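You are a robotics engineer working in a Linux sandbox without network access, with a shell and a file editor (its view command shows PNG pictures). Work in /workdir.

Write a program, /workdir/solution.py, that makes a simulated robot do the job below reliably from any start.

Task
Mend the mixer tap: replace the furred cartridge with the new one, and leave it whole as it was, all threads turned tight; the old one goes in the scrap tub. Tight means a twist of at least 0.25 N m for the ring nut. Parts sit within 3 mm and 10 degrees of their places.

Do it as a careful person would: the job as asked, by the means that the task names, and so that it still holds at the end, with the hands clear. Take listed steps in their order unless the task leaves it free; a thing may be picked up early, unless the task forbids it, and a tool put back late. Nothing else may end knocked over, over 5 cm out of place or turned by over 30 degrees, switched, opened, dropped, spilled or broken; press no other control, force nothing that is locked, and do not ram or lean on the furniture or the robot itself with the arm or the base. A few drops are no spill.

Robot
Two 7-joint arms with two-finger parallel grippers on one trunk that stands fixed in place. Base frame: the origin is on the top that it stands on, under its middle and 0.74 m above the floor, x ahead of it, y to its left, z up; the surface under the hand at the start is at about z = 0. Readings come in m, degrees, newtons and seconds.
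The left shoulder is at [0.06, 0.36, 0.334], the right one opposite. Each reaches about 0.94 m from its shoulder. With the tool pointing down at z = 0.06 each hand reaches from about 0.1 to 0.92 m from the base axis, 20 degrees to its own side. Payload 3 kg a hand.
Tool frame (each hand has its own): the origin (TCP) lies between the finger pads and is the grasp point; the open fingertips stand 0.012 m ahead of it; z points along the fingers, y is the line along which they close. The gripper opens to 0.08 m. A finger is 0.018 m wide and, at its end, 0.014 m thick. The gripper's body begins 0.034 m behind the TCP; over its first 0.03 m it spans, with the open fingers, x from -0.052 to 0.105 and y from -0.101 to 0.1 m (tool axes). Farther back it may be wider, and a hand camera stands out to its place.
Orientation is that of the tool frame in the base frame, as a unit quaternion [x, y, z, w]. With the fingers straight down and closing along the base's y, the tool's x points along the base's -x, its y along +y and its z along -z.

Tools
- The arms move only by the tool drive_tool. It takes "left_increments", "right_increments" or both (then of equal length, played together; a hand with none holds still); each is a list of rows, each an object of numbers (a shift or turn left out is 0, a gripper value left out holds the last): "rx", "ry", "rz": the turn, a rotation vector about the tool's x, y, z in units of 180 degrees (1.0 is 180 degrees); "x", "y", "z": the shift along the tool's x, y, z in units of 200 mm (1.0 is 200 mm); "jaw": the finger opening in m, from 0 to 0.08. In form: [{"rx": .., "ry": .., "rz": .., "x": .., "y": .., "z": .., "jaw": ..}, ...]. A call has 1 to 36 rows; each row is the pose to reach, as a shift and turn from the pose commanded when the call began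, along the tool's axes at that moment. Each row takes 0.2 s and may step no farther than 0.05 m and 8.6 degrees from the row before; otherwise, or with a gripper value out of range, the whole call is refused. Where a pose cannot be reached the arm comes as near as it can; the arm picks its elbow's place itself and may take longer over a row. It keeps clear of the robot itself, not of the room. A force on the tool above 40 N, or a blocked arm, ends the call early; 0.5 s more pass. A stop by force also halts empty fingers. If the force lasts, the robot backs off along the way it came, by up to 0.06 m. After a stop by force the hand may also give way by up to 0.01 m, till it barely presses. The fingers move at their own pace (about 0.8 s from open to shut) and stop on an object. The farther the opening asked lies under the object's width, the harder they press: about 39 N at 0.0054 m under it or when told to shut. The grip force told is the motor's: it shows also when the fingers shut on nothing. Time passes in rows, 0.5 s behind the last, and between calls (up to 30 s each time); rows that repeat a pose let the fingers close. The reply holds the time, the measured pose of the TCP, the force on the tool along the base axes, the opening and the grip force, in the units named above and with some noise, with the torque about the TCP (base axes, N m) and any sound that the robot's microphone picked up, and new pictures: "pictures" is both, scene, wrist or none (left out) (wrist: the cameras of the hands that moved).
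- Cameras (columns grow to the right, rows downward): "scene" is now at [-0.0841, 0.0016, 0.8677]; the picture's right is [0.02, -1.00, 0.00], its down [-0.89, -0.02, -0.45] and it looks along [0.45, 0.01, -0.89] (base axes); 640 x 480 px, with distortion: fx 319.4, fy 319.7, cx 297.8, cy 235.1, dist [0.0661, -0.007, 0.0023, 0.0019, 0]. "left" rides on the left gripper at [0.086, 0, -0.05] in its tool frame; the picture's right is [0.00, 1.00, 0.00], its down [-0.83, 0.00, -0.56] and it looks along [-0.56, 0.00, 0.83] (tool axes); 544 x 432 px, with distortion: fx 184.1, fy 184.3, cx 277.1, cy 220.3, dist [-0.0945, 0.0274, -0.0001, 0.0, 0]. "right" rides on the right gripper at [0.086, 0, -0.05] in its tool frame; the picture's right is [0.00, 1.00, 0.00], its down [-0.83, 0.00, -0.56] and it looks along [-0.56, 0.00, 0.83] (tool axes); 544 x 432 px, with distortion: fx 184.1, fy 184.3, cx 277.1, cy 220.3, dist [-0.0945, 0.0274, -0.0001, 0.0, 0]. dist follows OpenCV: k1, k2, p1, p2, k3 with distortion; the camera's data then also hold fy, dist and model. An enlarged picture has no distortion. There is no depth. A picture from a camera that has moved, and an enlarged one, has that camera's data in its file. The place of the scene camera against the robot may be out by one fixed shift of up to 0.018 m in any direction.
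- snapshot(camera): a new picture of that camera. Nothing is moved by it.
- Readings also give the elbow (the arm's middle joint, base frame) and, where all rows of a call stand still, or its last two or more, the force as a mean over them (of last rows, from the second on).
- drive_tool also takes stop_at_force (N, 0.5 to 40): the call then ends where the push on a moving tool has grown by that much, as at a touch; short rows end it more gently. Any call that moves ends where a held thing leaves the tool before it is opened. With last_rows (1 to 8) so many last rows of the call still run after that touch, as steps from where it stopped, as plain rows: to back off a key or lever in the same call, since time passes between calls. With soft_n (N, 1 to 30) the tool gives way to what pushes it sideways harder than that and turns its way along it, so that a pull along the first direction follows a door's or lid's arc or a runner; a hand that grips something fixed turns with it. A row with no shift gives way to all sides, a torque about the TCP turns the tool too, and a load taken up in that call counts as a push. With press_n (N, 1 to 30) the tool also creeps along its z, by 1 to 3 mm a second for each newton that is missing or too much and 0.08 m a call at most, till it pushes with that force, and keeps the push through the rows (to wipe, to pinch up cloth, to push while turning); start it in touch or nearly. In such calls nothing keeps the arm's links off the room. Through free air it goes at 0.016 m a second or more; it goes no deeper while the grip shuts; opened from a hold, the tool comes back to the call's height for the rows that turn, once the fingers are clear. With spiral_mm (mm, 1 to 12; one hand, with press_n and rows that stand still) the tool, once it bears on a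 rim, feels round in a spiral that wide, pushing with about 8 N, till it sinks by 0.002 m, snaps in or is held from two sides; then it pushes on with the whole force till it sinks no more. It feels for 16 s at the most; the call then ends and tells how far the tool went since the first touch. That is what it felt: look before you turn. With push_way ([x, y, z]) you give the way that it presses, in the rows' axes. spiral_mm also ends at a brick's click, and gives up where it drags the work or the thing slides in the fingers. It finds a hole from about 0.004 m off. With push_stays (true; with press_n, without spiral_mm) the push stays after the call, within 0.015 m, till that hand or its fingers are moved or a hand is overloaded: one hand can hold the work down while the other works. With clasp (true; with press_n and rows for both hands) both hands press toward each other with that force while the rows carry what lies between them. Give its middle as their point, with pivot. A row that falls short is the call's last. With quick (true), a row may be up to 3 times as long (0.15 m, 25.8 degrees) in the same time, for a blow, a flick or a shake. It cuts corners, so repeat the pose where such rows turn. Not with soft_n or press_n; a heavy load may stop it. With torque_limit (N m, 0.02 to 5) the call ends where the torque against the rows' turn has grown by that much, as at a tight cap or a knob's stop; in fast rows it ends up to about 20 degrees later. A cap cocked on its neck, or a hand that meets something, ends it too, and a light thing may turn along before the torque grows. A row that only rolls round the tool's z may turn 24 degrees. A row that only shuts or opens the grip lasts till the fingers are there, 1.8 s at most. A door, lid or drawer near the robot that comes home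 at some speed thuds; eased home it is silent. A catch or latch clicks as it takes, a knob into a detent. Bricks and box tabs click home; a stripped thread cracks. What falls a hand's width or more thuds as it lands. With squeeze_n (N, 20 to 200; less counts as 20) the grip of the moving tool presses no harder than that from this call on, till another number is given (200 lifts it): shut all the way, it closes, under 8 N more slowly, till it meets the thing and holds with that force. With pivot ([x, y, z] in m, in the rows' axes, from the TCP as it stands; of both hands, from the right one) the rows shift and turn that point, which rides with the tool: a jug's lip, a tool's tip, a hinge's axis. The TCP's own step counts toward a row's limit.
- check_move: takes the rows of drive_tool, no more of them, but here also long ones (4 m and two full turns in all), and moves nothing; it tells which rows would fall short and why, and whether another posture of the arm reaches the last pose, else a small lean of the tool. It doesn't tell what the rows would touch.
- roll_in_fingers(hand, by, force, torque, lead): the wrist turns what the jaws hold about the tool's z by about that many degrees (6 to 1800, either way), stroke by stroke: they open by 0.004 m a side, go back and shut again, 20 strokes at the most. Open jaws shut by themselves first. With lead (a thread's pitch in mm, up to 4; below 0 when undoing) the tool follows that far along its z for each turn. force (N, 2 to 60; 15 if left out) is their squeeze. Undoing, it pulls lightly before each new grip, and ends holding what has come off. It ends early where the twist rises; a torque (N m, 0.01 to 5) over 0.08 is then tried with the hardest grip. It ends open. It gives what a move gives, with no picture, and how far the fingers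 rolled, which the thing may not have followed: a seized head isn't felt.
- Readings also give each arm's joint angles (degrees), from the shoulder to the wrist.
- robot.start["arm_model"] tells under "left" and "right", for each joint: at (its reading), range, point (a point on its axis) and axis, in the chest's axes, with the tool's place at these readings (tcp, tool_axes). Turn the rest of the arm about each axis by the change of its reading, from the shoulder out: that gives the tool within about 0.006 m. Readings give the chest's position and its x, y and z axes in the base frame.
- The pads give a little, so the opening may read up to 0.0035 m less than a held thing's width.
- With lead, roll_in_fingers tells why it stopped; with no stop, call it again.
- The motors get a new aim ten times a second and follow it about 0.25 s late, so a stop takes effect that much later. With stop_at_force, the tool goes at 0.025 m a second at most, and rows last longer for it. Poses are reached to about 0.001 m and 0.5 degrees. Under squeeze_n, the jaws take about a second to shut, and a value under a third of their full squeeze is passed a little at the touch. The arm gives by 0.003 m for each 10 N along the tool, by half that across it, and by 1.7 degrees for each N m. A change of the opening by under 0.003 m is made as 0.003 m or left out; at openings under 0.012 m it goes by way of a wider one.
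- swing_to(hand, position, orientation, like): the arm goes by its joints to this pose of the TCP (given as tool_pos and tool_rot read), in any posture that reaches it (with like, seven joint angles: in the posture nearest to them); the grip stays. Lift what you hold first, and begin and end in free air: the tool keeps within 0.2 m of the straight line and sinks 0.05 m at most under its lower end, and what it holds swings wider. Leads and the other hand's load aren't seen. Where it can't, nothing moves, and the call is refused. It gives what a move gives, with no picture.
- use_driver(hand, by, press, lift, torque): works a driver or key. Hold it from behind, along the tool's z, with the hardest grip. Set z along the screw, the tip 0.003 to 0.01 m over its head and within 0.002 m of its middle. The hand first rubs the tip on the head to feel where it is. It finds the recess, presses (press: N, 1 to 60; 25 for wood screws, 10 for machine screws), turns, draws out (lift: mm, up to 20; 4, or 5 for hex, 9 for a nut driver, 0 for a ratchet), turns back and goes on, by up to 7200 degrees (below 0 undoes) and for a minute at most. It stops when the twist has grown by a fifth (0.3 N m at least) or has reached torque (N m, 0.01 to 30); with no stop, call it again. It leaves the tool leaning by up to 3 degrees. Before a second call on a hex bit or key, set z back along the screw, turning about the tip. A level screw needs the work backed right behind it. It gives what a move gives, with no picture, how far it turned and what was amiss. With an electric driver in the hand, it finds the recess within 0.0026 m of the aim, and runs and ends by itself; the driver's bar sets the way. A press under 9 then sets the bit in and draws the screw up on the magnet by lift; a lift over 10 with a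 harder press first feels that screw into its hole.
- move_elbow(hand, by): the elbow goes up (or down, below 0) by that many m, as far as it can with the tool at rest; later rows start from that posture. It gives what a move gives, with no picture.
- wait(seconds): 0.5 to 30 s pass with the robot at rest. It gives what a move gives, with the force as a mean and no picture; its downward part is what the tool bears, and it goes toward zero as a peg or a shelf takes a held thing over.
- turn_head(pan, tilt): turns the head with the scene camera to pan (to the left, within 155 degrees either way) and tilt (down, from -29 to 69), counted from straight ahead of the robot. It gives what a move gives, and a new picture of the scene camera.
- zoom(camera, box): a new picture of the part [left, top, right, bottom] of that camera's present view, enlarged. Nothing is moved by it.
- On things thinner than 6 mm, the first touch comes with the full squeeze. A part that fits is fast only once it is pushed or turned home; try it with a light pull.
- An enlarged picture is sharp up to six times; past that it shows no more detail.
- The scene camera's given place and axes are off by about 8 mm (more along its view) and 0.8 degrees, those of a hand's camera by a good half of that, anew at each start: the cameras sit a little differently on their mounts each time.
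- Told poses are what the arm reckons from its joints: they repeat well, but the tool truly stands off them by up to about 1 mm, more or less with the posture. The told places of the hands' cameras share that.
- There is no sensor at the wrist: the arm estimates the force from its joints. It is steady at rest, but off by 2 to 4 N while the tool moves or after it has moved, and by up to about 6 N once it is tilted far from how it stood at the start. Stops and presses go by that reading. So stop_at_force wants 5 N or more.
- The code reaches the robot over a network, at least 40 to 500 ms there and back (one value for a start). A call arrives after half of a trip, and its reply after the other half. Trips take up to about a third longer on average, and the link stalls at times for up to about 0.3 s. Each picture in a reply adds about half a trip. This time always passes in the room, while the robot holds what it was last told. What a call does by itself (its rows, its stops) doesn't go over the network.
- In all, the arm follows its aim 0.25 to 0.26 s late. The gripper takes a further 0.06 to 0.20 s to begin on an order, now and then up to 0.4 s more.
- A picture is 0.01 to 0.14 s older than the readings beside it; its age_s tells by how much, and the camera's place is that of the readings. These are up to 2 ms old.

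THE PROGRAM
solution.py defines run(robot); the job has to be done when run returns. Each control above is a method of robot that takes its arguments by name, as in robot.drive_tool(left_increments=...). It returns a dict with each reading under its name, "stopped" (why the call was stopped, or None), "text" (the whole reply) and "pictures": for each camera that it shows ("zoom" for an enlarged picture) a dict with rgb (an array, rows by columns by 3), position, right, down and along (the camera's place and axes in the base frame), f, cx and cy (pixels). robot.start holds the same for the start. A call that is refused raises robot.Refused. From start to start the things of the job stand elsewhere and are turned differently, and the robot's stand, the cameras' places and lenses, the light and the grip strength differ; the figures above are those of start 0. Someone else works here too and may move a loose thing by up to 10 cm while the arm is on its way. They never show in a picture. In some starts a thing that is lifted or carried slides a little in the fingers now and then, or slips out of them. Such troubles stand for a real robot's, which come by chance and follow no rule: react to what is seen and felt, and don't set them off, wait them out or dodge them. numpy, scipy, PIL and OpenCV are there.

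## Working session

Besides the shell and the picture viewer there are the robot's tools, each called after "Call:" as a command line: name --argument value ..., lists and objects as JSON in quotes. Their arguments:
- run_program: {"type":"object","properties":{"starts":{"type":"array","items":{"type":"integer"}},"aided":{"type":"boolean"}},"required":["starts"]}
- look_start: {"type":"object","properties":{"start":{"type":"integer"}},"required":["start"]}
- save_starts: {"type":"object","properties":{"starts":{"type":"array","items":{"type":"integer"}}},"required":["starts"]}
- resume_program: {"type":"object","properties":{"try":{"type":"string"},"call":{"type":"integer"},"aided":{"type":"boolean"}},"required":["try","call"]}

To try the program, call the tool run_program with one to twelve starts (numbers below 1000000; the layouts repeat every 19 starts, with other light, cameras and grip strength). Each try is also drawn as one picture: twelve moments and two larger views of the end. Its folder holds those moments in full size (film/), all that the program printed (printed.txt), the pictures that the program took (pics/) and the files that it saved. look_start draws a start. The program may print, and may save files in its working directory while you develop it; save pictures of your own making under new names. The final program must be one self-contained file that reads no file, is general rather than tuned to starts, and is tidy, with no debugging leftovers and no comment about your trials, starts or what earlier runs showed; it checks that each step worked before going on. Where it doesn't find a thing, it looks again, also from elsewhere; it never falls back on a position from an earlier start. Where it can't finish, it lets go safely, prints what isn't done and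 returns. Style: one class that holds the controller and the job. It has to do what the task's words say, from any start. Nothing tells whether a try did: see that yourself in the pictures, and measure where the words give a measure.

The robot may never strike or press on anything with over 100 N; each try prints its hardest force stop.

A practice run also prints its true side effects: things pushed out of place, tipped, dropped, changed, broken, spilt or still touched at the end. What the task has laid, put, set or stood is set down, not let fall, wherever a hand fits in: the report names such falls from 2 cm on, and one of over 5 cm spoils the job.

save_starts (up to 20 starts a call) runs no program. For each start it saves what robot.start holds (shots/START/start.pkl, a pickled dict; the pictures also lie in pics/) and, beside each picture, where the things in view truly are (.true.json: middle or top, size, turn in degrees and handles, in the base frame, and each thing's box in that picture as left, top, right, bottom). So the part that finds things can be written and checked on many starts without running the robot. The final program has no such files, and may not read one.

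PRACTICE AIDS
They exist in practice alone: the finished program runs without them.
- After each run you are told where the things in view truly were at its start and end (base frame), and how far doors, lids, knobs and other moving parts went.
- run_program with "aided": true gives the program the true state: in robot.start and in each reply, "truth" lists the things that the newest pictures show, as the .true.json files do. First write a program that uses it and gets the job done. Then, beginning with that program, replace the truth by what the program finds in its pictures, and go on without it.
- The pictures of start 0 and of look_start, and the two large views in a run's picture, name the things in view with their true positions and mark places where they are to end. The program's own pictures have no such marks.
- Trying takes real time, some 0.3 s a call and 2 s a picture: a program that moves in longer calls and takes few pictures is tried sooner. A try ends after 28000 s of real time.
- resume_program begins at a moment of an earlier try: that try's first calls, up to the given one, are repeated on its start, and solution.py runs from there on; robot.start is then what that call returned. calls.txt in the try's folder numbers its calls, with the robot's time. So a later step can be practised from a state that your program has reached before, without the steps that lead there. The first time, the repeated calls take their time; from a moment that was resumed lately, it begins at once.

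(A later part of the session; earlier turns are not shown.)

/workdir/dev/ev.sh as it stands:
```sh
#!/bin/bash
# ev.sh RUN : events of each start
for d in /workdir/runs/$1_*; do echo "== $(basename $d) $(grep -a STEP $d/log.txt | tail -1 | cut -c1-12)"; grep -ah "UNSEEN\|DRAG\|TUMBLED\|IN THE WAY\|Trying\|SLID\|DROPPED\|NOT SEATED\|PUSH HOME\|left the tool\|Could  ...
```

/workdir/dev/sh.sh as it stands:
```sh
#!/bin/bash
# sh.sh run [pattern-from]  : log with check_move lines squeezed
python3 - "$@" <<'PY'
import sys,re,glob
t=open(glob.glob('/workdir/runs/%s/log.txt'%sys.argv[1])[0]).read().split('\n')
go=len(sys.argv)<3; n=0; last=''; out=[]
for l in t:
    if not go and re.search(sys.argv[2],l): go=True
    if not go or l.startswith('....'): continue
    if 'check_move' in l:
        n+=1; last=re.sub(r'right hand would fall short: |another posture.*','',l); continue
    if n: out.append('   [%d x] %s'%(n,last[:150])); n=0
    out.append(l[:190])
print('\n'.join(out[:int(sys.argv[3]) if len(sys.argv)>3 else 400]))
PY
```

```bash
cd /workdir; cp src/tap_v3.py solution.py; dev/ev.sh 049 130 | grep -v "SLID\|slipped out"
```

```text
== 049_start210 1296.9 #909 
 127.8 #105   DROPPED ('adapter', 'set_down') [ 0.407  -0.2967  0.0679 25.7659  0.0002]
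 958.1 #650   DROPPED ('adapter', 'insert') [ 0.4215 -0.2134  0.1222 16.4445 -0.0361]
 978.0 #669   DRAG adapter 0 []
Trying again: the handle is no longer where it was.
== 049_start222 1666.6 #1117
 349.3 #219   DROPPED ('nut', 'set_down') [  0.4022   0.0041   0.1523 142.416   -0.    ]
 400.2 #259   IN THE WAY dome of nut
 644.2 #425   DROPPED ('nut', 'insert') [ 0.3572  0.0431  0.2018 -0.0913 -0.2083]
1219.4 #835       drive_tool stopped in row 4 : the held thing left the tool; the commanded pose is now the measured one z 0.0272 
Trying again: the nut is no longer where it was.
== 049_start226 1239.1 #850 
 124.5 #99   DROPPED ('adapter', 'set_down') [ 0.4198 -0.011   0.1294 28.9639 -0.0551]
 152.7 #121   DRAG adapter 7 [(np.float64(-0.044), array([ 0.4667,  0.0265,  0.0269,  0.    , -0.    ]), array([-0.03 , -0.052,  0
 295.8 #210   GRASP UNSEEN
 435.4 #319   DROPPED ('ring', 'set_down') [ 0.4588 -0.1077  0.0576 46.5588  0.0885]
== 049_start229  452.6 #241 
 496.3 #267   DROPPED ('old cartridge', 'set_down') [ 0.342  -0.0283  0.2046  6.8415 15.0475]
 643.1 #333   GRASP UNSEEN
Trying again: there is no place to set the old cartridge down.
 717.1 #382   GRASP UNSEEN
Trying again: there is no place to set the old cartridge down.
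Trying again: there is no place to set the old cartridge down.
Trying again: there is no place to set the old cartridge down.
Trying again: there is no place to set the old cartridge down.
Trying again: there is no place to set the old cartridge down.
Trying again: there is no place to set the old cartridge down.
Trying again: there is no place to set the old cartridge down.
Trying again: there is no place to set the old cartridge down.
Trying again: there is no place to set the old cartridge down.
Trying again: there is no place to set the old cartridge down.
Could not scrap the old cartridge: there is no place to set the old cartridge down. Not done: scrap the old cartridge, fit the new
== 049_start231  988.5 #681 
 109.4 #96   DROPPED ('adapter', 'set_down') [ 0.443  -0.0077  0.0999  0.2066  0.0002]
 181.1 #151   SHIFTED tub ((0.369, -0.174, 0.02), -167.0) ((0.368, -0.175, 0.02), -167.0)
 182.7 #152   DROPPED ('dome', 'set_down') [ 0.3113  0.0609  0.1983  0.0918 -0.0417]
 829.8 #576   DRAG adapter 121 [(np.float64(-0.091), array([  0.5607,   0.01  ,   0.0308, 180.    ,  45.    ]), array([-0.06,  0. 
== 049_start232 1365.9 #877 
 192.4 #142   DROPPED ('ring', 'set_down') [ 0.3577 -0.0795  0.1998 28.6255 -0.1074]
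 221.5 #167   DRAG ring 93 [(np.float64(-0.063), array([  0.29  ,  -0.1076,   0.026 , 120.    ,  -0.    ]), array([ 0.015, -0.026,
 777.1 #511   DROPPED ('new cartridge', 'insert') [ 0.3083  0.1608  0.113   0.5612 -0.0327]
== 049_start233 1312.4 #839 
  82.2 #77   DROPPED ('handle', 'set_down') [ 0.2963  0.1183  0.1872 -0.4268  0.1929]
 585.8 #334   DROPPED ('ring', 'set_down') [ 0.19    0.1     0.0579 29.6567 -0.2285]
== 049_start234 1080.9 #655 
 173.2 #122   DROPPED ('ring', 'set_down') [ 0.355  -0.26    0.0581 29.9993 -0.2292]
 975.3 #591   DROPPED ('handle', 'insert') [ 0.3328  0.066   0.2108  0.2208 -0.0327]
== 049_start235  358.6 #233 
 383.5 #251   SHIFTED tub ((0.267, -0.169, 0.02), -107.0) ((0.266, -0.169, 0.02), -106.0)
 385.4 #252   DROPPED ('old cartridge', 'set_down') [ 0.3109 -0.049   0.1107 29.4399  0.238 ]
 425.7 #274   IN THE WAY handle of old cartridge
 473.2 #306   DRAG old cartridge 1210 [(np.float64(-0.135), array([ 0.2504, -0.0637,  0.0495, 90.    , -0.    ]), array([0.03 , 0.
Trying again: the fingers met something over the old cartridge.
Trying again: the fingers did not close on the old cartridge.
Trying again: the fingers did not close on the old cartridge.
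Trying again: the fingers did not close on the old cartridge.
Trying again: the fingers did not close on the old cartridge.
Trying again: the fingers did not close on the old cartridge.
Trying again: the fingers did not close on the old cartridge.
Trying again: the fingers did not close on the old cartridge.
Trying again: the fingers did not close on the old cartridge.
Could not scrap the old cartridge: the fingers did not close on the old cartridge. Not done: scrap the old cartridge, fit the new 
== 049_start236 1209.5 #807 
 202.1 #151   SHIFTED tub ((0.213, -0.113, 0.02), -74.0) ((0.207, -0.115, 0.02), -70.0)
 203.9 #152   DROPPED ('dome', 'set_down') [ 0.3967 -0.0615  0.1523  0.2922  0.0461]
Trying again: the dome is no longer where it was.
1131.7 #757   DROPPED ('handle', 'insert') [ 0.4166 -0.0745  0.0651 -0.0606 -0.0955]
== 049_start237  272.6 #176 
  89.8 #79   DROPPED ('handle', 'set_down') [ 0.3484  0.0066  0.1983 -0.1297  0.051 ]
 304.2 #196   DROPPED ('adapter', 'set_down') [ 0.355   0.0299  0.2026  0.0049 -0.0382]
 350.2 #233       drive_tool stopped in row 6 : the held thing left the tool; the commanded pose is now the measured one z 0.0943 
  TUMBLED adapter [0.3551 0.0998 0.16  ] q 0.40 [0.3417 0.0915 0.1381] tilt 89
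  TUMBLED adapter [0.355  0.0498 0.055 ] q 0.30 [0.3506 0.0218 0.02  ] tilt 25
  TUMBLED adapter [0.3551 0.1498 0.055 ] q 0.33 [0.3422 0.1273 0.042 ] tilt 84
Trying again: the adapter is nowhere to be seen.
  TUMBLED adapter [0.3551 0.0998 0.16  ] q 0.41 [0.3445 0.0904 0.1359] tilt 96
  TUMBLED adapter [0.355  0.0498 0.055 ] q 0.37 [0.3615 0.0793 0.0396] tilt 57
  TUMBLED adapter [0.3551 0.1498 0.055 ] q 0.46 [0.3539 0.1146 0.0222] tilt 103
Trying again: the adapter is nowhere to be seen.
  TUMBLED adapter [0.3551 0.0998 0.16  ] q 0.47 [0.34   0.0874 0.1783] tilt 107
  TUMBLED adapter [0.355  0.0498 0.055 ] q 0.37 [0.3542 0.0715 0.0395] tilt 78
  TUMBLED adapter [0.3551 0.1498 0.055 ] q 0.47 [0.3586 0.1133 0.044 ] tilt 98
Trying again: the adapter is nowhere to be seen.
  TUMBLED adapter [0.3551 0.0998 0.16  ] q 0.39 [0.3341 0.093  0.146 ] tilt 82
  TUMBLED adapter [0.355  0.0498 0.055 ] q 0.35 [0.3435 0.0723 0.0445] tilt 81
  TUMBLED adapter [0.3551 0.1498 0.055 ] q 0.45 [0.359  0.1134 0.0377] tilt 98
Trying again: the adapter is nowhere to be seen.
 979.9 #656   IN THE WAY new cartridge of adapter
1004.0 #672       drive_tool stopped in row 4 : the held thing left the tool; the commanded pose is now the measured one z 0.1055 
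1021.2 #687   IN THE WAY new cartridge of adapter
  TUMBLED adapter [0.3551 0.0998 0.16  ] q 0.35 [0.3753 0.1044 0.1334] tilt 65
  TUMBLED adapter [0.355  0.0498 0.055 ] q 0.39 [0.3518 0.0775 0.0417] tilt 19
  TUMBLED adapter [0.3551 0.1498 0.055 ] q 0.31 [0.3415 0.1272 0.0441] tilt 84
Trying again: the adapter is nowhere to be seen.
  TUMBLED adapter [0.3551 0.0998 0.16  ] q 0.41 [0.3395 0.0878 0.1776] tilt 110
  TUMBLED adapter [0.355  0.0498 0.055 ] q 0.36 [0.3482 0.0714 0.0416] tilt 82
  TUMBLED adapter [0.3551 0.1498 0.055 ] q 0.44 [0.3585 0.1143 0.0541] tilt 96
Trying again: the adapter is nowhere to be seen.
  TUMBLED adapter [0.3551 0.0998 0.16  ] q 0.42 [0.3396 0.0875 0.1775] tilt 106
  TUMBLED adapter [0.355  0.0498 0.055 ] q 0.42 [0.3466 0.0731 0.0383] tilt 82
  TUMBLED adapter [0.3551 0.1498 0.055 ] q 0.45 [0.3545 0.1143 0.0234] tilt 100
Trying again: the adapter is nowhere to be seen.
  TUMBLED adapter [0.3551 0.0998 0.16  ] q 0.38 [0.334  0.0816 0.1339] tilt 90
  TUMBLED adapter [0.355  0.0498 0.055 ] q 0.29 [0.3701 0.0702 0.0524] tilt 71
  TUMBLED adapter [0.3551 0.1498 0.055 ] q 0.30 [0.3411 0.1269 0.0419] tilt 84
Trying again: the adapter is nowhere to be seen.
1685.8 #1133   IN THE WAY new cartridge of adapter
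  TUMBLED adapter [0.3551 0.0998 0.16  ] q 0.37 [0.3343 0.0816 0.1345] tilt 89
  TUMBLED adapter [0.355  0.0498 0.055 ] q 0.31 [0.3457 0.0726 0.0427] tilt 81
  TUMBLED adapter [0.3551 0.1498 0.055 ] q 0.32 [0.3419 0.1274 0.0449] tilt 84
Trying again: the adapter is nowhere to be seen.
Could not take off the adapter: the adapter is nowhere to be seen. Not done: take off the adapter, take off the ring, take off the
== 049_start238 2472.1 #1597
 205.7 #156   DROPPED ('dome', 'set_down') [ 0.3925 -0.15    0.0716 -1.0112 -0.0017]
  TUMBLED dome [0.3549 0.1    0.16  ] q 0.29 [0.3393 0.062  0.164 ] tilt 61
  TUMBLED dome [0.3541 0.05   0.055 ] q 0.18 [0.352  0.0517 0.0275] tilt 123
  TUMBLED dome [0.3557 0.15   0.055 ] q 0.20 [0.3716 0.1946 0.0208] tilt 76
Trying again: the dome is nowhere to be seen.
  TUMBLED dome [0.3549 0.1    0.16  ] q 0.30 [0.3259 0.1216 0.1358] tilt 88
  TUMBLED dome [0.3541 0.05   0.055 ] q 0.37 [0.3593 0.0352 0.0369] tilt 89
  TUMBLED dome [0.3557 0.15   0.055 ] q 0.44 [0.3369 0.1645 0.037 ] tilt 88
Trying again: the dome is nowhere to be seen.
  TUMBLED dome [0.3549 0.1    0.16  ] q 0.29 [0.3391 0.063  0.162 ] tilt 61
  TUMBLED dome [0.3541 0.05   0.055 ] q 0.18 [0.3693 0.0496 0.0191] tilt 83
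  TUMBLED dome [0.3557 0.15   0.055 ] q 0.20 [0.3717 0.1948 0.0238] tilt 76
Trying again: the dome is nowhere to be seen.
  TUMBLED dome [0.3549 0.1    0.16  ] q 0.29 [0.3599 0.0972 0.1998] tilt 132
  TUMBLED dome [0.3541 0.05   0.055 ] q 0.35 [0.3689 0.0351 0.0264] tilt 89
  TUMBLED dome [0.3557 0.15   0.055 ] q 0.39 [0.3374 0.1643 0.0369] tilt 88
Trying again: the dome is nowhere to be seen.
1792.7 #1137   DROPPED ('nut', 'insert') [ 0.3947 -0.0068  0.1751 -0.7138 -0.071 ]
Trying again: the arm was stopped on its way: out of reach.
```

```bash
cd /workdir; dev/sh.sh 049_start229 "DROPPED" 60 | cut -c1-200
```

```text
 496.3 #267   DROPPED ('old cartridge', 'set_down') [ 0.342  -0.0283  0.2046  6.8415 15.0475]
Trying again: the old cartridge slipped out of the fingers.
 504.7 #277   sift old cartridge [[0.305, 0.015], [0.305, 0.11], [0.43, 0.06], [0.44, -0.39]] [0.38 0.37 0.37 0.24] -> [([0.375, 0.091, 0.052], 90), ([0.435, 0.052, 0.017], 90)]
 519.1 #281   inspect old cartridge [0.3364 0.083  0.035 ] [0.64 0.64 0.64] NOT SEEN q 0.64 {'name': 'furred cartridge', 'centre': [0.212, 0.073, 0.016], 'size': [0.035, 0.037, 0.079], 'yaw'
 536.7 #289   inspect old cartridge [0.4004 0.0713 0.035 ] [0.37 0.3  0.31] NOT SEEN q 0.31 {'name': 'furred cartridge', 'centre': [0.212, 0.073, 0.016], 'size': [0.035, 0.037, 0.079], 'yaw'
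 554.7 #297   sift old cartridge [[0.205, 0.065], [0.315, 0.115], [0.435, -0.39], [0.46, -0.435]] [0.51 0.37 0.23 0.39] -> [([0.25, 0.084, 0.017], 90), ([0.452, -0.408, 0.017], 90), ([0.305,
 575.0 #305   inspect old cartridge [0.2127 0.072  0.    ] [0.58 0.61 0.6 ] q 0.65 at [0.2492 0.0851 0.0174] yaw 18.0 tilt 90.0 | err [-0.1 -1.1  0.7] yaw 0 tilt 90
 575.0 #305   LOSE old cartridge ['pick']
 591.2 #309   inspect old cartridge [0.2116 0.0729 0.    ] [] q 0.72 at [0.2486 0.0853 0.0174] yaw 18.2 tilt 90.0 | err [-1.2  0.9  0.6] yaw 0 tilt 90
 591.2 #309   options old cartridge 12 [[421.145, 0.064, 165.0, -30.0, -0.006], [461.145, 0.048, 165.0, -30.0, -0.006], [568.825, 0.065, -15.0, 45.0, 0.006]]
 591.2 #310   grasp old cartridge [  0.0636 165.     -30.      -0.006 ] [  0.1942   0.069    0.0747   3.2542 -30.    ]
 601.6 #311   POSTURE True drive_tool [154.7, 25.0, -73.0, 150.9, -19.6, 17.5, 99.9] ['pick']
 606.0 #315   look old cartridge q 0.73 at [0.2486 0.085  0.0171] yaw 18.0 tilt 90.0 | err [-1.3  0.8  0.4] yaw -0 tilt 90
 616.3 #321   hold old cartridge q 0.73 seen-grasp [-3.  -0.   2.4] pitch 60.1  err [-6.4  0.8  0.4] yaw 1 tilt 90
   [1 x]  621.9 #326       check_move row 4, 7, 8, 9, 10, 11, 12, 13, 14, 15, 16, 17, 18, 19, 20, 21, 22, 23 (row 4: joint 1 at its end (1 is at the shoulder);
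 636.0 #328   POSTURE False drive_tool [86.5, -76.9, -83.5, 134.2, -56.4, 69.9, -53.1] ['park', 'set_down']
 638.1 #329   POSTURE True drive_tool [90.6, -83.4, -106.0, 130.3, -71.5, 57.7, -59.2] ['park', 'set_down']
 643.1 #333   hold old cartridge q 0.42 seen-grasp [ 2.2 -0.2 11.5] pitch 45.7  err [ 0.8 11.2 20.5] yaw 58 tilt 23
 643.1 #333   GRASP UNSEEN
 646.4 #335       drive_tool stopped in row 2 : force z 0.0647 F [0.4, 0.9, 2.0] w 0.0232
 648.1 #336       drive_tool stopped in row 3 : force z 0.0646 F [0.3, 0.3, 0.5] w 0.0233
 648.1 #336   descend False over 44.4 side [ 0.5 -0.4] [  0.55    -0.365    0.0202  90.     -26.7921]
 660.0 #343   hold old cartridge q 0.46 seen-grasp [ 3.6  1.8 13.4] pitch 43.2  err [ 5.7  8.2 20. ] yaw 58 tilt 22
 660.0 #343   SLID 8.1 [6.4 1.4 9.9] [-22.9  17.1  15.4]
 670.7 #349   hold old cartridge q 0.46 seen-grasp [-4.2  0.3  5.1] pitch 42.8  err [ 8.3  4.8 21.4] yaw -1 tilt 17
 670.7 #349   SLID 0.7 [ 0.2 -0.2  0.6] [-2.1  0.6  2.2]
 674.2 #351       drive_tool stopped in row 4 : force z 0.0633 F [0.4, 1.7, 2.4] w 0.0232
 676.0 #352       drive_tool stopped in row 4 : force z 0.0632 F [2.4, 0.5, 0.1] w 0.0232
 676.0 #352   descend False over 36.7 side [-0.2  0.1] [  0.505   -0.38     0.0265  30.     -31.6743]
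 682.8 #357   hold old cartridge q 0.48 seen-grasp [-4.8  0.5  5.6] pitch 41.9  err [ 9.8 -0.2 20.4] yaw -10 tilt 16
 686.6 #359       drive_tool stopped in row 4 : force z 0.0631 F [0.7, -1.1, 2.8] w 0.0231
 688.5 #360       drive_tool stopped in row 4 : force z 0.0631 F [1.7, -0.3, 2.9] w 0.0231
 688.5 #360   descend False over 36.4 side [-0.6 -0.4] [  0.64    -0.485    0.0267   0.     -32.1289]
Trying again: there is no place to set the old cartridge down.
   [6 x]  688.5 #368       check_move row 4, 5, 6, 7, 8, 9, 10, 11, 12, 13, 14, 15, 16, 17, 18, 19, 20, 21, 22, 23, 24, 25 (row 4: joint 5, 6 at its end (1 is 
 700.1 #372   hold old cartridge q 0.45 seen-grasp [-3.5  0.6  4.1] pitch 42.2  err [ 9.6  0.2 20.8] yaw -10 tilt 16
 703.8 #374       drive_tool stopped in row 4 : force z 0.0629 F [1.4, 0.1, 3.3] w 0.0231
 705.7 #375       drive_tool stopped in row 4 : force z 0.0629 F [0.8, -1.0, 3.4] w 0.0231
 705.7 #375   descend False over 36.2 side [0.4 0.1] [  0.61    -0.53     0.0267  -0.     -32.1289]
 717.1 #382   hold old cartridge q 0.42 seen-grasp [-4.6  0.6  3.6] pitch 43.6  err [ 8.8  4.8 20.8] yaw -9 tilt 16
 717.1 #382   GRASP UNSEEN
 720.8 #384       drive_tool stopped in row 4 : force z 0.063 F [2.9, 0.2, 1.3] w 0.0231
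 722.5 #385       drive_tool stopped in row 4 : force z 0.0631 F [2.6, -0.6, -0.6] w 0.0231
 722.5 #385   descend False over 36.4 side [ 1.  -0.5] [  0.565   -0.485    0.0267  30.     -32.1289]
 731.4 #390   hold old cartridge q 0.47 seen-grasp [-5.3  0.7  5.1] pitch 42.7  err [ 9.3  0.8 20.7] yaw -9 tilt 15
 735.1 #392       drive_tool stopped in row 5 : force z 0.063 F [3.2, 0.3, 3.1] w 0.0231
 737.0 #393       drive_tool stopped in row 5 : force z 0.063 F [2.1, -2.7, 3.1] w 0.0231
 737.0 #393   descend False over 36.3 side [ 0.7 -1. ] [  0.61    -0.53     0.0267  -0.     -32.1289]
 746.8 #400   hold old cartridge q 0.46 seen-grasp [-5.3  0.7  4.5] pitch 43.2  err [ 8.3  4.7 20.3] yaw -9 tilt 15
 750.5 #402       drive_tool stopped in row 4 : force z 0.0628 F [1.8, 2.3, 2.3] w 0.0231
 752.4 #403       drive_tool stopped in row 4 : force z 0.0627 F [2.3, 1.5, 0.6] w 0.0231
 752.4 #403   descend False over 36.0 side [-0.6  0. ] [  0.565   -0.485    0.0267  30.     -32.1289]
Trying again: there is no place to set the old cartridge down.
 761.0 #409   hold old cartridge q 0.47 seen-grasp [-6.   0.7  5.4] pitch 42.5  err [ 8.9 -0.1 21. ] yaw -10 tilt 15
 764.7 #411       drive_tool stopped in row 4 : force z 0.0625 F [2.8, -0.6, 1.7] w 0.0231
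 766.5 #412       drive_tool stopped in row 4 : force z 0.0626 F [1.9, -1.7, 0.4] w 0.0231
 766.5 #412   descend False over 35.9 side [ 0.  -0.6] [  0.61    -0.53     0.0267  -0.     -32.1289]
 776.9 #419   hold old cartridge q 0.46 seen-grasp [-4.5  0.8  4.6] pitch 42.8  err [ 8.2  4.1 20.2] yaw -10 tilt 15
 780.6 #421       drive_tool stopped in row 4 : force z 0.0627 F [2.8, 1.6, 2.6] w 0.0231
 782.5 #422       drive_tool stopped in row 4 : force z 0.0627 F [1.4, 1.4, 2.8] w 0.0231
```

```bash
cd /workdir; dev/sh.sh 049_start235 "DROPPED" 75 | cut -c1-200 | grep -v "LOSE\|options"
```

```text
 385.4 #252   DROPPED ('old cartridge', 'set_down') [ 0.3109 -0.049   0.1107 29.4399  0.238 ]
Trying again: the old cartridge slipped out of the fingers.
 392.8 #262   sift old cartridge [[0.25, -0.07], [0.285, -0.065], [0.355, 0.105], [0.305, 0.16]] [0.45 0.43 0.34 0.41] -> [([0.268, -0.062, -0.0], 0), ([0.282, -0.062, 0.0], 0), ([0.323, 0.1
 409.3 #270   inspect old cartridge [ 0.2684 -0.0618  0.    ] [0.46 0.52 0.52] q 0.75 at [ 0.2907 -0.0615  0.016 ] yaw 76.2 tilt 83.9 | err [-0.6 -1.2  1.2] yaw 75 tilt 85
 425.7 #274   inspect old cartridge [ 0.2514 -0.0619  0.    ] [] q 0.67 at [ 0.2908 -0.0614  0.016 ] yaw 9.4 tilt 83.9 | err [-0.5 -0.9  0.5] yaw 8 tilt 85
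 425.7 #274   IN THE WAY handle of old cartridge
 435.0 #278   inspect handle [ 0.3535 -0.0054  0.    ] [] q 0.78 at [ 0.3534 -0.0057 -0.    ] yaw -0.5 tilt 0.0 | err [ 0.9 -0.3  0. ] yaw 0 tilt 0
 435.0 #279   grasp handle [0.07 0.   0.   0.  ] [ 0.3534 -0.0057  0.075  -0.5279 -0.    ]
 439.3 #282   look handle q 0.74 at [ 0.3534 -0.0055 -0.    ] yaw -1.3 tilt 0.0 | err [ 0.9  0.3 -0. ] yaw -0 tilt 0
 449.9 #290   hold handle q 0.73 seen-grasp [ 0.5 -0.  -0.2] pitch 0.2  err [ 0.9  0.2 -0. ] yaw -0 tilt 0
 459.9 #297   hold handle q 0.70 seen-grasp [ 0.6 -0.  -0.3] pitch 0.3  err [0.7 0.2 0.1] yaw -0 tilt 1
 465.2 #299   descend True over 0.3 side [ 0.3 -0.2] [ 0.58   -0.245   0.0201  0.0101 -0.1161]
 468.4 #302   look handle q 0.74 at [ 0.5802 -0.2454  0.    ] yaw -0.4 tilt 0.0 | err [ 0.7 -0.1  0. ] yaw -0 tilt 0
 473.2 #306   inspect old cartridge [ 0.2516 -0.0618  0.    ] [] q 0.70 at [ 0.2907 -0.0614  0.016 ] yaw 9.7 tilt 83.9 | err [-0.6 -1.1  0.5] yaw 9 tilt 85
 473.2 #306   grasp old cartridge NO PLAN
 473.2 #306   DRAG old cartridge 1210 [(np.float64(-0.135), array([ 0.2504, -0.0637,  0.0495, 90.    , -0.    ]), array([0.03 , 0.052, 0.   ]), np.float64(0.0)), (np.float64(-0.133), array([
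 505.5 #311       drive_tool stopped in row 22 : force z 0.0505 F [-2.5, 0.1, 1.2] w 0.0
 511.7 #314   dragged True [ 0.28   -0.0117  0.0882 89.8379  0.1621]
 515.0 #319   sift old cartridge [[0.27, 0.015], [0.3, 0.01], [0.47, 0.04], [0.49, 0.12]] [0.76] -> [([0.301, 0.011, 0.017], 90)]
 524.6 #327   inspect old cartridge [0.2615 0.0102 0.    ] [0.77 0.78] q 0.78 at [0.3013 0.0112 0.0174] yaw -178.7 tilt 90.0 | err [-0.2 -0.5 -0.2] yaw 0 tilt 90
 524.6 #328   grasp old cartridge [   0.0645 -180.       45.        0.    ] [ 0.2503  0.01    0.0744  1.2746 45.    ]
 535.4 #333   look old cartridge q 0.76 at [0.3013 0.0112 0.017 ] yaw -178.8 tilt 90.0 | err [-0.2 -0.4 -0.6] yaw 0 tilt 90
 540.1 #335       drive_tool stopped in row 12 : force z 0.0205 F [-1.2, -0.6, 2.2] w 0.064
 541.4 #336   descend False over 0.2 side [0.5 1. ] [ 0.2504  0.0102  0.02    1.1548 45.    ]
Trying again: the fingers met something over the old cartridge.
 548.4 #342   inspect old cartridge [0.2618 0.0104 0.    ] [] q 0.81 at [0.3017 0.0133 0.0171] yaw 179.1 tilt 90.1 | err [-0.8 -0.8  0. ] yaw -2 tilt 90
 548.4 #343   grasp old cartridge [  0.0727 165.      30.       0.    ] [  0.2508   0.0115   0.0744 -12.9988  30.    ]
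 558.7 #346   look old cartridge q 0.73 at [0.3018 0.0133 0.017 ] yaw 179.1 tilt 90.1 | err [-0.7 -0.8 -0.1] yaw -2 tilt 90
 571.3 #356   hold old cartridge q 0.48 seen-grasp [-1.8  0.3  3.2] pitch 117.7  err [-4.8  1.6 -1.1] yaw 1 tilt 91
 581.7 #364   hold old cartridge q 0.60 seen-grasp [-3.8 -0.2 -4. ] pitch 122.4  err [-4.5  0.3 -0.8] yaw 20 tilt 90
 581.7 #364   SLID 7.8 [-3.8 -0.2 -4. ] [-18.6  -1.5 -11.4]
 586.8 #370   hold old cartridge q 0.60 seen-grasp [ 0.8 -0.1 -0.6] pitch 122.6  err [-0.1  0.  -0.8] yaw -1 tilt 89
 592.0 #373       drive_tool stopped in row 6 : force z 0.0177 F [-2.7, 0.9, -0.5] w 0.0244
 592.0 #373   descend True over 0.6 side [ 1.6 -0.5] [ 0.43   -0.395   0.0171  0.     32.3789]
 603.1 #383   inspect old cartridge [ 0.4483 -0.3956  0.    ] [0.76 0.69] q 0.69 at [ 0.4862 -0.3932  0.0174] yaw -179.6 tilt 90.0 | err [-0.3 -0.7 -0.5] yaw 1 tilt 90
 611.1 #388   inspect old cartridge [ 0.4467 -0.393   0.    ] [] q 0.74 at [ 0.4863 -0.3929  0.0174] yaw -0.9 tilt 90.0 | err [-0.2 -0.1 -1. ] yaw -180 tilt 90
 611.1 #389   grasp old cartridge [   0.0587 -180.        0.        0.    ] [ 0.4353 -0.3922  0.0745 -0.7985 -0.    ]
 618.3 #392   look old cartridge q 0.65 at [ 0.4863 -0.3931  0.0175] yaw -0.8 tilt 90.0 | err [-0.2 -0.4 -0.9] yaw -180 tilt 90
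 626.5 #398   hold old cartridge q 0.73 seen-grasp [ 0.8 -0.3  0.8] pitch 89.3  err [-0.2 -0.2 -0.9] yaw -180 tilt 90
 636.3 #406   hold old cartridge q 0.85 seen-grasp [ 0.4 -0.2  0.9] pitch 89.4  err [-0.5 -0.4 -0.5] yaw -180 tilt 90
 636.3 #406   SLID 3.9 [-0.  -0.1 -0.2] [-18.   -0.1   0.2]
 641.7 #412   hold old cartridge q 0.80 seen-grasp [-0.1 -0.   1.1] pitch 89.4  err [-0.3 -0.1  0.3] yaw 172 tilt 90
 647.5 #415       drive_tool stopped in row 9 : force z 0.0175 F [-1.7, 0.4, -0.2] w 0.0238
 647.5 #415   descend True over 0.4 side [-0.2  0.5] [ 0.325  -0.005   0.0171  0.      0.0142]
 658.9 #425   inspect old cartridge [ 0.3365 -0.0045  0.    ] [0.75 0.67] q 0.67 at [ 0.3752 -0.0047  0.0174] yaw 0.2 tilt 90.0 | err [-0.3 -0.6  0.4] yaw -180 tilt 90
 666.2 #430   inspect old cartridge [ 0.3357 -0.0049  0.    ] [] q 0.74 at [ 0.3751 -0.0046  0.0174] yaw -0.3 tilt 90.0 | err [-0.4 -0.2 -0. ] yaw 180 tilt 90
 666.2 #431   grasp old cartridge [0.0587 0.     0.     0.    ] [  0.3241  -0.0044   0.0745 179.79    -0.    ]
 677.3 #435   look old cartridge q 0.74 at [ 0.3751 -0.0043  0.0165] yaw -0.3 tilt 90.0 | err [-0.4  0.1 -0.8] yaw 180 tilt 90
 686.3 #442   hold old cartridge q 0.73 seen-grasp [-0.4 -0.3  0.1] pitch 88.7  err [-0.4 -0.6 -0.9] yaw 180 tilt 90
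 699.5 #451   hold old cartridge q 0.92 seen-grasp [-0.3 -0.1 -1. ] pitch 90.3  err [ 0.7  0.5 -1.1] yaw 179 tilt 90
 699.5 #451   SLID 7.2 [ 0.   0.1 -0.9] [31.1  1.6  0.3]
 707.0 #457   hold old cartridge q 0.93 seen-grasp [-0.3 -0.2 -0.4] pitch 90.7  err [ 0.6 -0.3 -0.4] yaw -7 tilt 88
 713.2 #460       drive_tool stopped in row 9 : force z 0.0166 F [-2.1, -0.9, -0.2] w 0.0238
 713.2 #460   descend True over -1.0 side [-0.7 -0.5] [ 0.445  -0.38    0.0176  0.     -1.4264]
 724.2 #470   inspect old cartridge [ 0.4328 -0.3808  0.    ] [0.79 0.82] q 0.82 at [ 0.3932 -0.3807  0.0174] yaw 0.1 tilt 90.0 | err [0.8 0.4 0.5] yaw 0 tilt 90
 731.2 #475   inspect old cartridge [ 0.4327 -0.3803  0.    ] [] q 0.83 at [ 0.3931 -0.3805  0.0175] yaw -175.1 tilt 90.1 | err [0.6 0.8 0.4] yaw -175 tilt 90
 731.2 #476   grasp old cartridge [ 0.0691 15.      0.     -0.006 ] [ 0.4384 -0.3813  0.0749 15.8593 -0.    ]
```

```bash
cd /workdir; dev/sh.sh 049_start235 "#475 " 400 | cut -c1-180 | grep -v "LOSE\|options\|inspect\|check_move" | tail -42; grep -a "pick" runs/049_start235/joints.txt | tail -3
```

```text
1276.1 #873   grasp old cartridge [  0.0587   0.     -15.       0.    ] [  0.474   -0.3872   0.0746  36.2147 -15.    ]
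1284.5 #876   look old cartridge q 0.84 at [ 0.4329 -0.4173  0.0175] yaw -143.7 tilt 90.0 | err [0.5 0.1 0.1] yaw 0 tilt 90
1295.5 #884   hold old cartridge q 0.81 seen-grasp [ 1.2  1.3 -0.9] pitch 107.1  err [2.5 2.  0.1] yaw 2 tilt 90
1303.2 #892   hold old cartridge q 0.81 seen-grasp [ 1.1  1.2 -0.7] pitch 107.1  err [2.8 0.2 0.8] yaw 3 tilt 90
1308.8 #895       drive_tool stopped in row 9 : force z 0.0177 F [-3.0, -0.9, -1.5] w 0.0241
1308.8 #895   descend True over 0.3 side [0.2 0.4] [  0.43    -0.38     0.0174   0.     -15.2566]
1332.9 #915   grasp old cartridge [ 0.0688 15.      0.     -0.006 ] [ 0.4213 -0.381   0.0745 13.102  -0.    ]
1339.0 #918   look old cartridge q 0.81 at [ 0.3762 -0.3779  0.0173] yaw 178.9 tilt 90.2 | err [ 0.6  0.4 -0.2] yaw 1 tilt 90
Trying again: the fingers did not close on the old cartridge.
1359.7 #935   grasp old cartridge [  0.0587   0.     -15.       0.    ] [  0.4268  -0.3875   0.0748  -3.8944 -15.    ]
1370.2 #938   look old cartridge q 0.79 at [ 0.376  -0.3842  0.0175] yaw 176.2 tilt 90.0 | err [ 0.3  0.1 -0.1] yaw 0 tilt 90
1379.4 #945   hold old cartridge q 0.71 seen-grasp [ 2.5  0.7 -0.5] pitch 105.4  err [ 9.3 -0.1 -0.1] yaw 1 tilt 90
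1387.6 #953   hold old cartridge q 0.85 seen-grasp [ 6.5  0.8 -2.3] pitch 106.0  err [ 8.   5.1 -0.3] yaw 2 tilt 90
1387.6 #953   SLID 1.7 [ 3.9  0.2 -1.7] [ 1.9  0.6 -0.5]
1392.3 #959   hold old cartridge q 0.89 seen-grasp [ 3.6  0.8 -0.5] pitch 105.4  err [4.3 3.1 0.6] yaw 2 tilt 89
1392.3 #959   SLID 1.0 [0.1 0.1 0.7] [-3.  -0.6  0.9]
1397.9 #962       drive_tool stopped in row 9 : force z 0.0175 F [-3.4, -0.5, -0.4] w 0.0237
1397.9 #962   descend True over 0.5 side [-0.4  0.3] [  0.475   -0.38     0.017   30.     -15.4024]
1414.9 #978   grasp old cartridge [  0.069 -15.      0.     -0.006] [ 0.4616 -0.3874  0.0747 13.737  -0.    ]
1420.8 #981   look old cartridge q 0.76 at [ 0.4229 -0.4106  0.0179] yaw -151.1 tilt 90.0 | err [-0.   0.6  0.1] yaw -0 tilt 90
1433.5 #991   hold old cartridge q 0.66 seen-grasp [-0.4  1.  -0.2] pitch 95.5  err [9.8 1.5 1.1] yaw 2 tilt 91
1443.7 #999   hold old cartridge q 0.85 seen-grasp [8.8 2.2 1.3] pitch 88.3  err [0.6 9.8 0.9] yaw 2 tilt 91
1443.7 #999   SLID 5.1 [9.2 1.3 1.7] [-13.1  -7.7   2.1]
1449.3 #1005   hold old cartridge q 0.87 seen-grasp [-0.7  0.9 -1.6] pitch 90.6  err [0.4 0.6 4.6] yaw -8 tilt 95
1449.3 #1005   SLID 2.5 [ 0.   0.1 -1.2] [-9.2  1.9 -0.1]
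1457.4 #1011   hold old cartridge q 0.84 seen-grasp [-0.7  0.8 -1.5] pitch 92.1  err [ 0.5 -1.5  3.3] yaw -6 tilt 93
1457.4 #1011   SLID 1.0 [-0.  -0.  -1.2] [ 3.4  1.6 -0.1]
1463.2 #1014       drive_tool stopped in row 9 : force z 0.0169 F [-3.4, -0.6, -2.6] w 0.0238
1463.2 #1014   descend True over 1.0 side [2.8 1. ] [ 0.31   -0.035   0.0159  0.      2.108 ]
1480.6 #1030   grasp old cartridge [ 0.053 15.     0.    -0.006] [ 0.3017 -0.0339  0.0748 12.9738 -0.    ]
1485.5 #1033   look old cartridge q 0.71 at [ 0.2566 -0.0309  0.0175] yaw 177.9 tilt 90.0 | err [ 0.1  0.5 -0. ] yaw -0 tilt 90
Trying again: the fingers did not close on the old cartridge.
1505.5 #1050   grasp old cartridge [   0.0427 -180.        0.        0.    ] [  0.3059  -0.039    0.0748 179.0156  -0.    ]
1516.1 #1053   look old cartridge q 0.74 at [ 0.2549 -0.0381  0.0172] yaw 179.0 tilt 90.0 | err [-0.6  0.2  0.4] yaw 0 tilt 90
1528.5 #1063   hold old cartridge q 0.80 seen-grasp [-0.6 -0.1 -0. ] pitch 89.9  err [0.4 0.5 0.4] yaw -1 tilt 90
1543.6 #1074   hold old cartridge q 0.80 seen-grasp [-0.  -0.1  0.2] pitch 89.5  err [-0.5  0.1 -0.1] yaw -0 tilt 90
1543.6 #1074   SLID 1.0 [0.  0.  0.5] [ 4.4  0.5 -0. ]
1549.4 #1077       drive_tool stopped in row 9 : force z 0.017 F [-3.0, 0.2, -0.9] w 0.0237
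1549.4 #1077   descend True over 0.0 side [-0.2 -0.6] [  0.43    -0.38     0.017  -30.       0.1335]
Could not scrap the old cartridge: the fingers did not close on the old cartridge. Not done: scrap the old cartridge, fit the new cartridge, fit the nut, fit the dome, fit the ring
real 1561 s cpu 275 s

1062 drive [66.0, 22.3, -8.2, 151.3, 23.4, 7.3, -144.1] [0.3059, -0.0396, 0.0168] 179 elbow [0.19 0.03 0.6 ] pick
1064 drive [67.9, 20.0, -10.4, 152.1, 21.7, 9.0, -142.6] [0.3057, -0.0391, 0.0286] 179 elbow [0.18 0.03 0.6 ] pick
1065 drive [69.9, 16.3, -13.2, 153.1, 19.1, 11.9, -140.8] [0.3055, -0.0391, 0.0467] 179 elbow [0.16 0.03 0.62] pick
```

```bash
cd /workdir; dev/sh.sh 049_start237 "DROPPED .'adapter" 400 | cut -c1-230 | grep -v "LOSE\|options\|check_move\|sift adapter.*-> \[\]\|TUMBLED" | head -50
```

```text
 304.2 #196   DROPPED ('adapter', 'set_down') [ 0.355   0.0299  0.2026  0.0049 -0.0382]
Trying again: the adapter slipped out of the fingers.
 311.2 #206   sift adapter [[0.45, -0.12], [0.465, 0.025], [0.46, 0.05], [0.445, 0.125]] [0.61 0.21 0.45 0.26] -> [([0.455, -0.111, 0.007], 90)]
 324.9 #214   inspect adapter [ 0.45   -0.1174  0.    ] [0.77 0.75] q 0.75 at [ 0.4452 -0.1226  0.0074] yaw 51.8 tilt 90.0 | err [ 0.2 -0.3 -0.6] yaw -1 tilt 90
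 331.3 #220   inspect adapter [ 0.4502 -0.1163  0.    ] [] q 0.75 at [ 0.4455 -0.1228  0.0074] yaw 53.2 tilt 90.0 | err [ 0.3 -0.4 -0.6] yaw 0 tilt 90
 331.3 #221   grasp adapter [  0.0423 -15.       0.       0.    ] [ 0.4503 -0.1164  0.0549 38.1595 -0.    ]
 340.1 #224   look adapter q 0.77 at [ 0.4451 -0.1225  0.0079] yaw 53.0 tilt 90.0 | err [-0.1 -0.1 -0.1] yaw 0 tilt 90
 345.0 #228   hold adapter q 0.63 seen-grasp [-2.8 -0.2  1.4] pitch 86.9  err [-1.1 -1.1 -0.1] yaw -2 tilt 90
 350.2 #233       drive_tool stopped in row 6 : the held thing left the tool; the commanded pose is now the measured one z 0.0943 F [0.5, 1.1, -2.3] w 0.0
Trying again: the adapter slipped out of the fingers.
 358.0 #240   sift adapter [[0.66, -0.185], [0.48, -0.04], [0.465, 0.03], [0.445, -0.495]] [0.8] -> [([0.661, -0.184, 0.016], 180)]
 358.0 #240   inspect adapter [ 0.6612 -0.1836  0.    ] [] NOT SEEN q 0.80 {'name': 'stem adapter', 'centre': [0.662, -0.183, 0.009], 'size': [0.015, 0.015, 0.016], 'yaw': 29.0, 'tilt': 176,
 362.1 #245   sift adapter [[0.655, -0.185], [0.375, -0.275], [0.48, -0.04], [0.465, 0.03]] [0.85] -> [([0.661, -0.184, 0.016], 180)]
 362.1 #245   inspect adapter [ 0.661  -0.1845  0.    ] [] NOT SEEN q 0.85 {'name': 'stem adapter', 'centre': [0.662, -0.183, 0.009], 'size': [0.015, 0.015, 0.016], 'yaw': 29.0, 'tilt': 176,
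 381.5 #269   sift adapter [[0.335, -0.35], [0.305, -0.21], [0.35, -0.19], [0.405, 0.045]] [0.39 0.31 0.2  0.21] -> [([0.344, -0.326, 0.007], 90)]
 389.6 #273   inspect adapter [ 0.3369 -0.3291  0.    ] [0.37 0.37 0.37] NOT SEEN q 0.37 {'name': 'stem adapter', 'centre': [0.662, -0.183, 0.009], 'size': [0.015, 0.015, 0.016], 'yaw': 29.0
 409.4 #299   sift adapter [[0.43, 0.11], [0.395, 0.035], [0.43, 0.2], [0.435, 0.175]] [0.39 0.19 0.45 0.5 ] -> [([0.446, 0.129, 0.0], 0)]
 409.4 #299   inspect adapter [0.4464 0.1292 0.    ] [] NOT SEEN q 0.50 {'name': 'stem adapter', 'centre': [0.662, -0.183, 0.009], 'size': [0.015, 0.015, 0.016], 'yaw': 29.0, 'tilt': 176, 'f
Trying again: the adapter is nowhere to be seen.
 519.1 #343   sift adapter [[0.66, -0.185], [0.39, -0.275]] [0.79] -> [([0.662, -0.183, 0.016], 180)]
 519.1 #343   inspect adapter [ 0.6624 -0.1827  0.    ] [] NOT SEEN q 0.79 {'name': 'stem adapter', 'centre': [0.662, -0.183, 0.009], 'size': [0.015, 0.015, 0.016], 'yaw': 29.0, 'tilt': 176,
 523.0 #348   sift adapter [[0.66, -0.185], [0.445, -0.485]] [0.82] -> [([0.663, -0.184, 0.016], 180)]
 523.0 #348   inspect adapter [ 0.663  -0.1837  0.    ] [] NOT SEEN q 0.82 {'name': 'stem adapter', 'centre': [0.662, -0.183, 0.009], 'size': [0.015, 0.015, 0.016], 'yaw': 29.0, 'tilt': 176,
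 527.8 #353   sift adapter [[0.66, -0.185], [0.385, -0.27], [0.48, -0.04], [0.46, 0.05]] [0.66] -> [([0.663, -0.183, 0.016], 180)]
 527.8 #353   inspect adapter [ 0.6631 -0.1828  0.    ] [] NOT SEEN q 0.66 {'name': 'stem adapter', 'centre': [0.662, -0.183, 0.009], 'size': [0.015, 0.015, 0.016], 'yaw': 29.0, 'tilt': 176,
 532.7 #358   sift adapter [[0.665, -0.185], [0.48, -0.045], [0.49, -0.095]] [0.79] -> [([0.664, -0.183, 0.016], 180)]
 532.7 #358   inspect adapter [ 0.6638 -0.1826  0.    ] [] NOT SEEN q 0.79 {'name': 'stem adapter', 'centre': [0.662, -0.183, 0.009], 'size': [0.015, 0.015, 0.016], 'yaw': 29.0, 'tilt': 176,
 537.1 #366   sift adapter [[0.665, -0.185], [0.485, -0.065], [0.47, 0.0], [0.475, -0.025]] [0.57 0.49 0.57 0.64] -> [([0.664, -0.183, 0.016], 180)]
 537.1 #366   inspect adapter [ 0.6641 -0.1832  0.    ] [] NOT SEEN q 0.64 {'name': 'stem adapter', 'centre': [0.662, -0.183, 0.009], 'size': [0.015, 0.015, 0.016], 'yaw': 29.0, 'tilt': 176,
 568.5 #400   sift adapter [[0.377, -0.257]] [0.34] -> [([0.425, -0.221, 0.004], 0)]
 572.5 #404   inspect adapter [ 0.4245 -0.2215  0.    ] [0.51 0.51 0.47] NOT SEEN q 0.51 {'name': 'stem adapter', 'centre': [0.662, -0.183, 0.009], 'size': [0.015, 0.015, 0.016], 'yaw': 29.0
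Trying again: the adapter is nowhere to be seen.
 660.5 #434   sift adapter [[0.66, -0.185], [0.375, -0.275]] [0.8] -> [([0.662, -0.183, 0.016], 180)]
 660.5 #434   inspect adapter [ 0.6621 -0.183   0.    ] [] NOT SEEN q 0.80 {'name': 'stem adapter', 'centre': [0.662, -0.183, 0.009], 'size': [0.015, 0.015, 0.016], 'yaw': 29.0, 'tilt': 176,
 664.7 #439   sift adapter [[0.66, -0.18], [0.38, -0.27], [0.445, -0.49]] [0.87] -> [([0.662, -0.183, 0.016], 180)]
 664.7 #439   inspect adapter [ 0.6619 -0.183   0.    ] [] NOT SEEN q 0.87 {'name': 'stem adapter', 'centre': [0.662, -0.183, 0.009], 'size': [0.015, 0.015, 0.016], 'yaw': 29.0, 'tilt': 176,
 669.5 #444   sift adapter [[0.66, -0.185], [0.385, -0.26], [0.365, -0.18], [0.335, -0.195]] [0.71] -> [([0.662, -0.182, 0.016], 180)]
 669.5 #444   inspect adapter [ 0.6624 -0.1825  0.    ] [] NOT SEEN q 0.71 {'name': 'stem adapter', 'centre': [0.662, -0.183, 0.009], 'size': [0.015, 0.015, 0.016], 'yaw': 29.0, 'tilt': 176,
 676.2 #451   sift adapter [[0.665, -0.18], [0.48, -0.045], [0.47, 0.0], [0.305, -0.21]] [0.81] -> [([0.663, -0.182, 0.016], 180)]
 676.2 #451   inspect adapter [ 0.663  -0.1822  0.    ] [] NOT SEEN q 0.81 {'name': 'stem adapter', 'centre': [0.662, -0.183, 0.009], 'size': [0.015, 0.015, 0.016], 'yaw': 29.0, 'tilt': 176,
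 693.8 #476   sift adapter [[0.43, 0.11], [0.395, 0.035], [0.435, 0.175]] [0.37 0.23 0.41] -> [([0.447, 0.128, 0.0], 0)]
 693.8 #476   inspect adapter [0.447  0.1278 0.    ] [] NOT SEEN q 0.41 {'name': 'stem adapter', 'centre': [0.662, -0.183, 0.009], 'size': [0.015, 0.015, 0.016], 'yaw': 29.0, 'tilt': 176, 'f
 708.4 #488   sift adapter [[0.371, -0.245]] [0.37] -> [([0.425, -0.205, 0.011], 90)]
 712.4 #492   inspect adapter [ 0.4188 -0.2091  0.    ] [0.44 0.44 0.46] NOT SEEN q 0.46 {'name': 'stem adapter', 'centre': [0.662, -0.183, 0.009], 'size': [0.015, 0.015, 0.016], 'yaw': 29.0
Trying again: the adapter is nowhere to be seen.
 800.4 #522   sift adapter [[0.66, -0.185], [0.48, -0.04], [0.445, -0.485]] [0.82] -> [([0.662, -0.183, 0.016], 180)]
 800.4 #522   inspect adapter [ 0.6625 -0.1827  0.    ] [] NOT SEEN q 0.82 {'name': 'stem adapter', 'centre': [0.662, -0.183, 0.009], 'size': [0.015, 0.015, 0.016], 'yaw': 29.0, 'tilt': 176,
 804.4 #527   sift adapter [[0.66, -0.185], [0.385, -0.265], [0.445, -0.49]] [0.85] -> [([0.662, -0.183, 0.016], 180)]
 804.4 #527   inspect adapter [ 0.6625 -0.1829  0.    ] [] NOT SEEN q 0.85 {'name': 'stem adapter', 'centre': [0.662, -0.183, 0.009], 'size': [0.015, 0.015, 0.016], 'yaw': 29.0, 'tilt': 176,
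 809.3 #532   sift adapter [[0.665, -0.185], [0.48, -0.04], [0.3, 0.025], [0.42, 0.085]] [0.66] -> [([0.663, -0.182, 0.016], 180)]
```

```bash
cd /workdir; ls; ls src dev; wc -l src/tap.py; cmp solution.py src/tap_v3.py && echo same
```

```text
dev
pics
runs
shots
solution.py
src
start0
dev:
cal.py
e1.py
e10.py
e11.py
e12.py
e13.py
e2.py
e3.py
e4.py
e5.py
e6.py
e7.py
e8.py
e9.py
ev.sh
f1.py
f2.py
f3.py
f4.py
f5.py
fall.py
flip.py
g1.py
g2.py
h1.py
h2.py
lg.py
map.py
meas.py
mk.py
mk.sh
mont.py
mounts.pkl
mounts2.pkl
n1.py
n2.py
n3.py
n4.py
p1.py
p2.py
p3.py
p3b.py
p4.py
p5.py
pk.py
plib.py
q.py
r1.py
s1.py
sh.sh
sv.py
sv2.py
t1.py
t2.py
t3.py
t4.py
t5.py
tri.py
xlib.py

src:
aid1.py
aidlib.py
data.py
dev.py
drop.py
see1.py
see2.py
tap.py
tap_v1.py
tap_v2.py
tap_v3.py
v1.py
x1.py
x2.py
x3.py
x4.py
x5.py
x6.py
x7.py
x8.py
1656 src/tap.py
same
```

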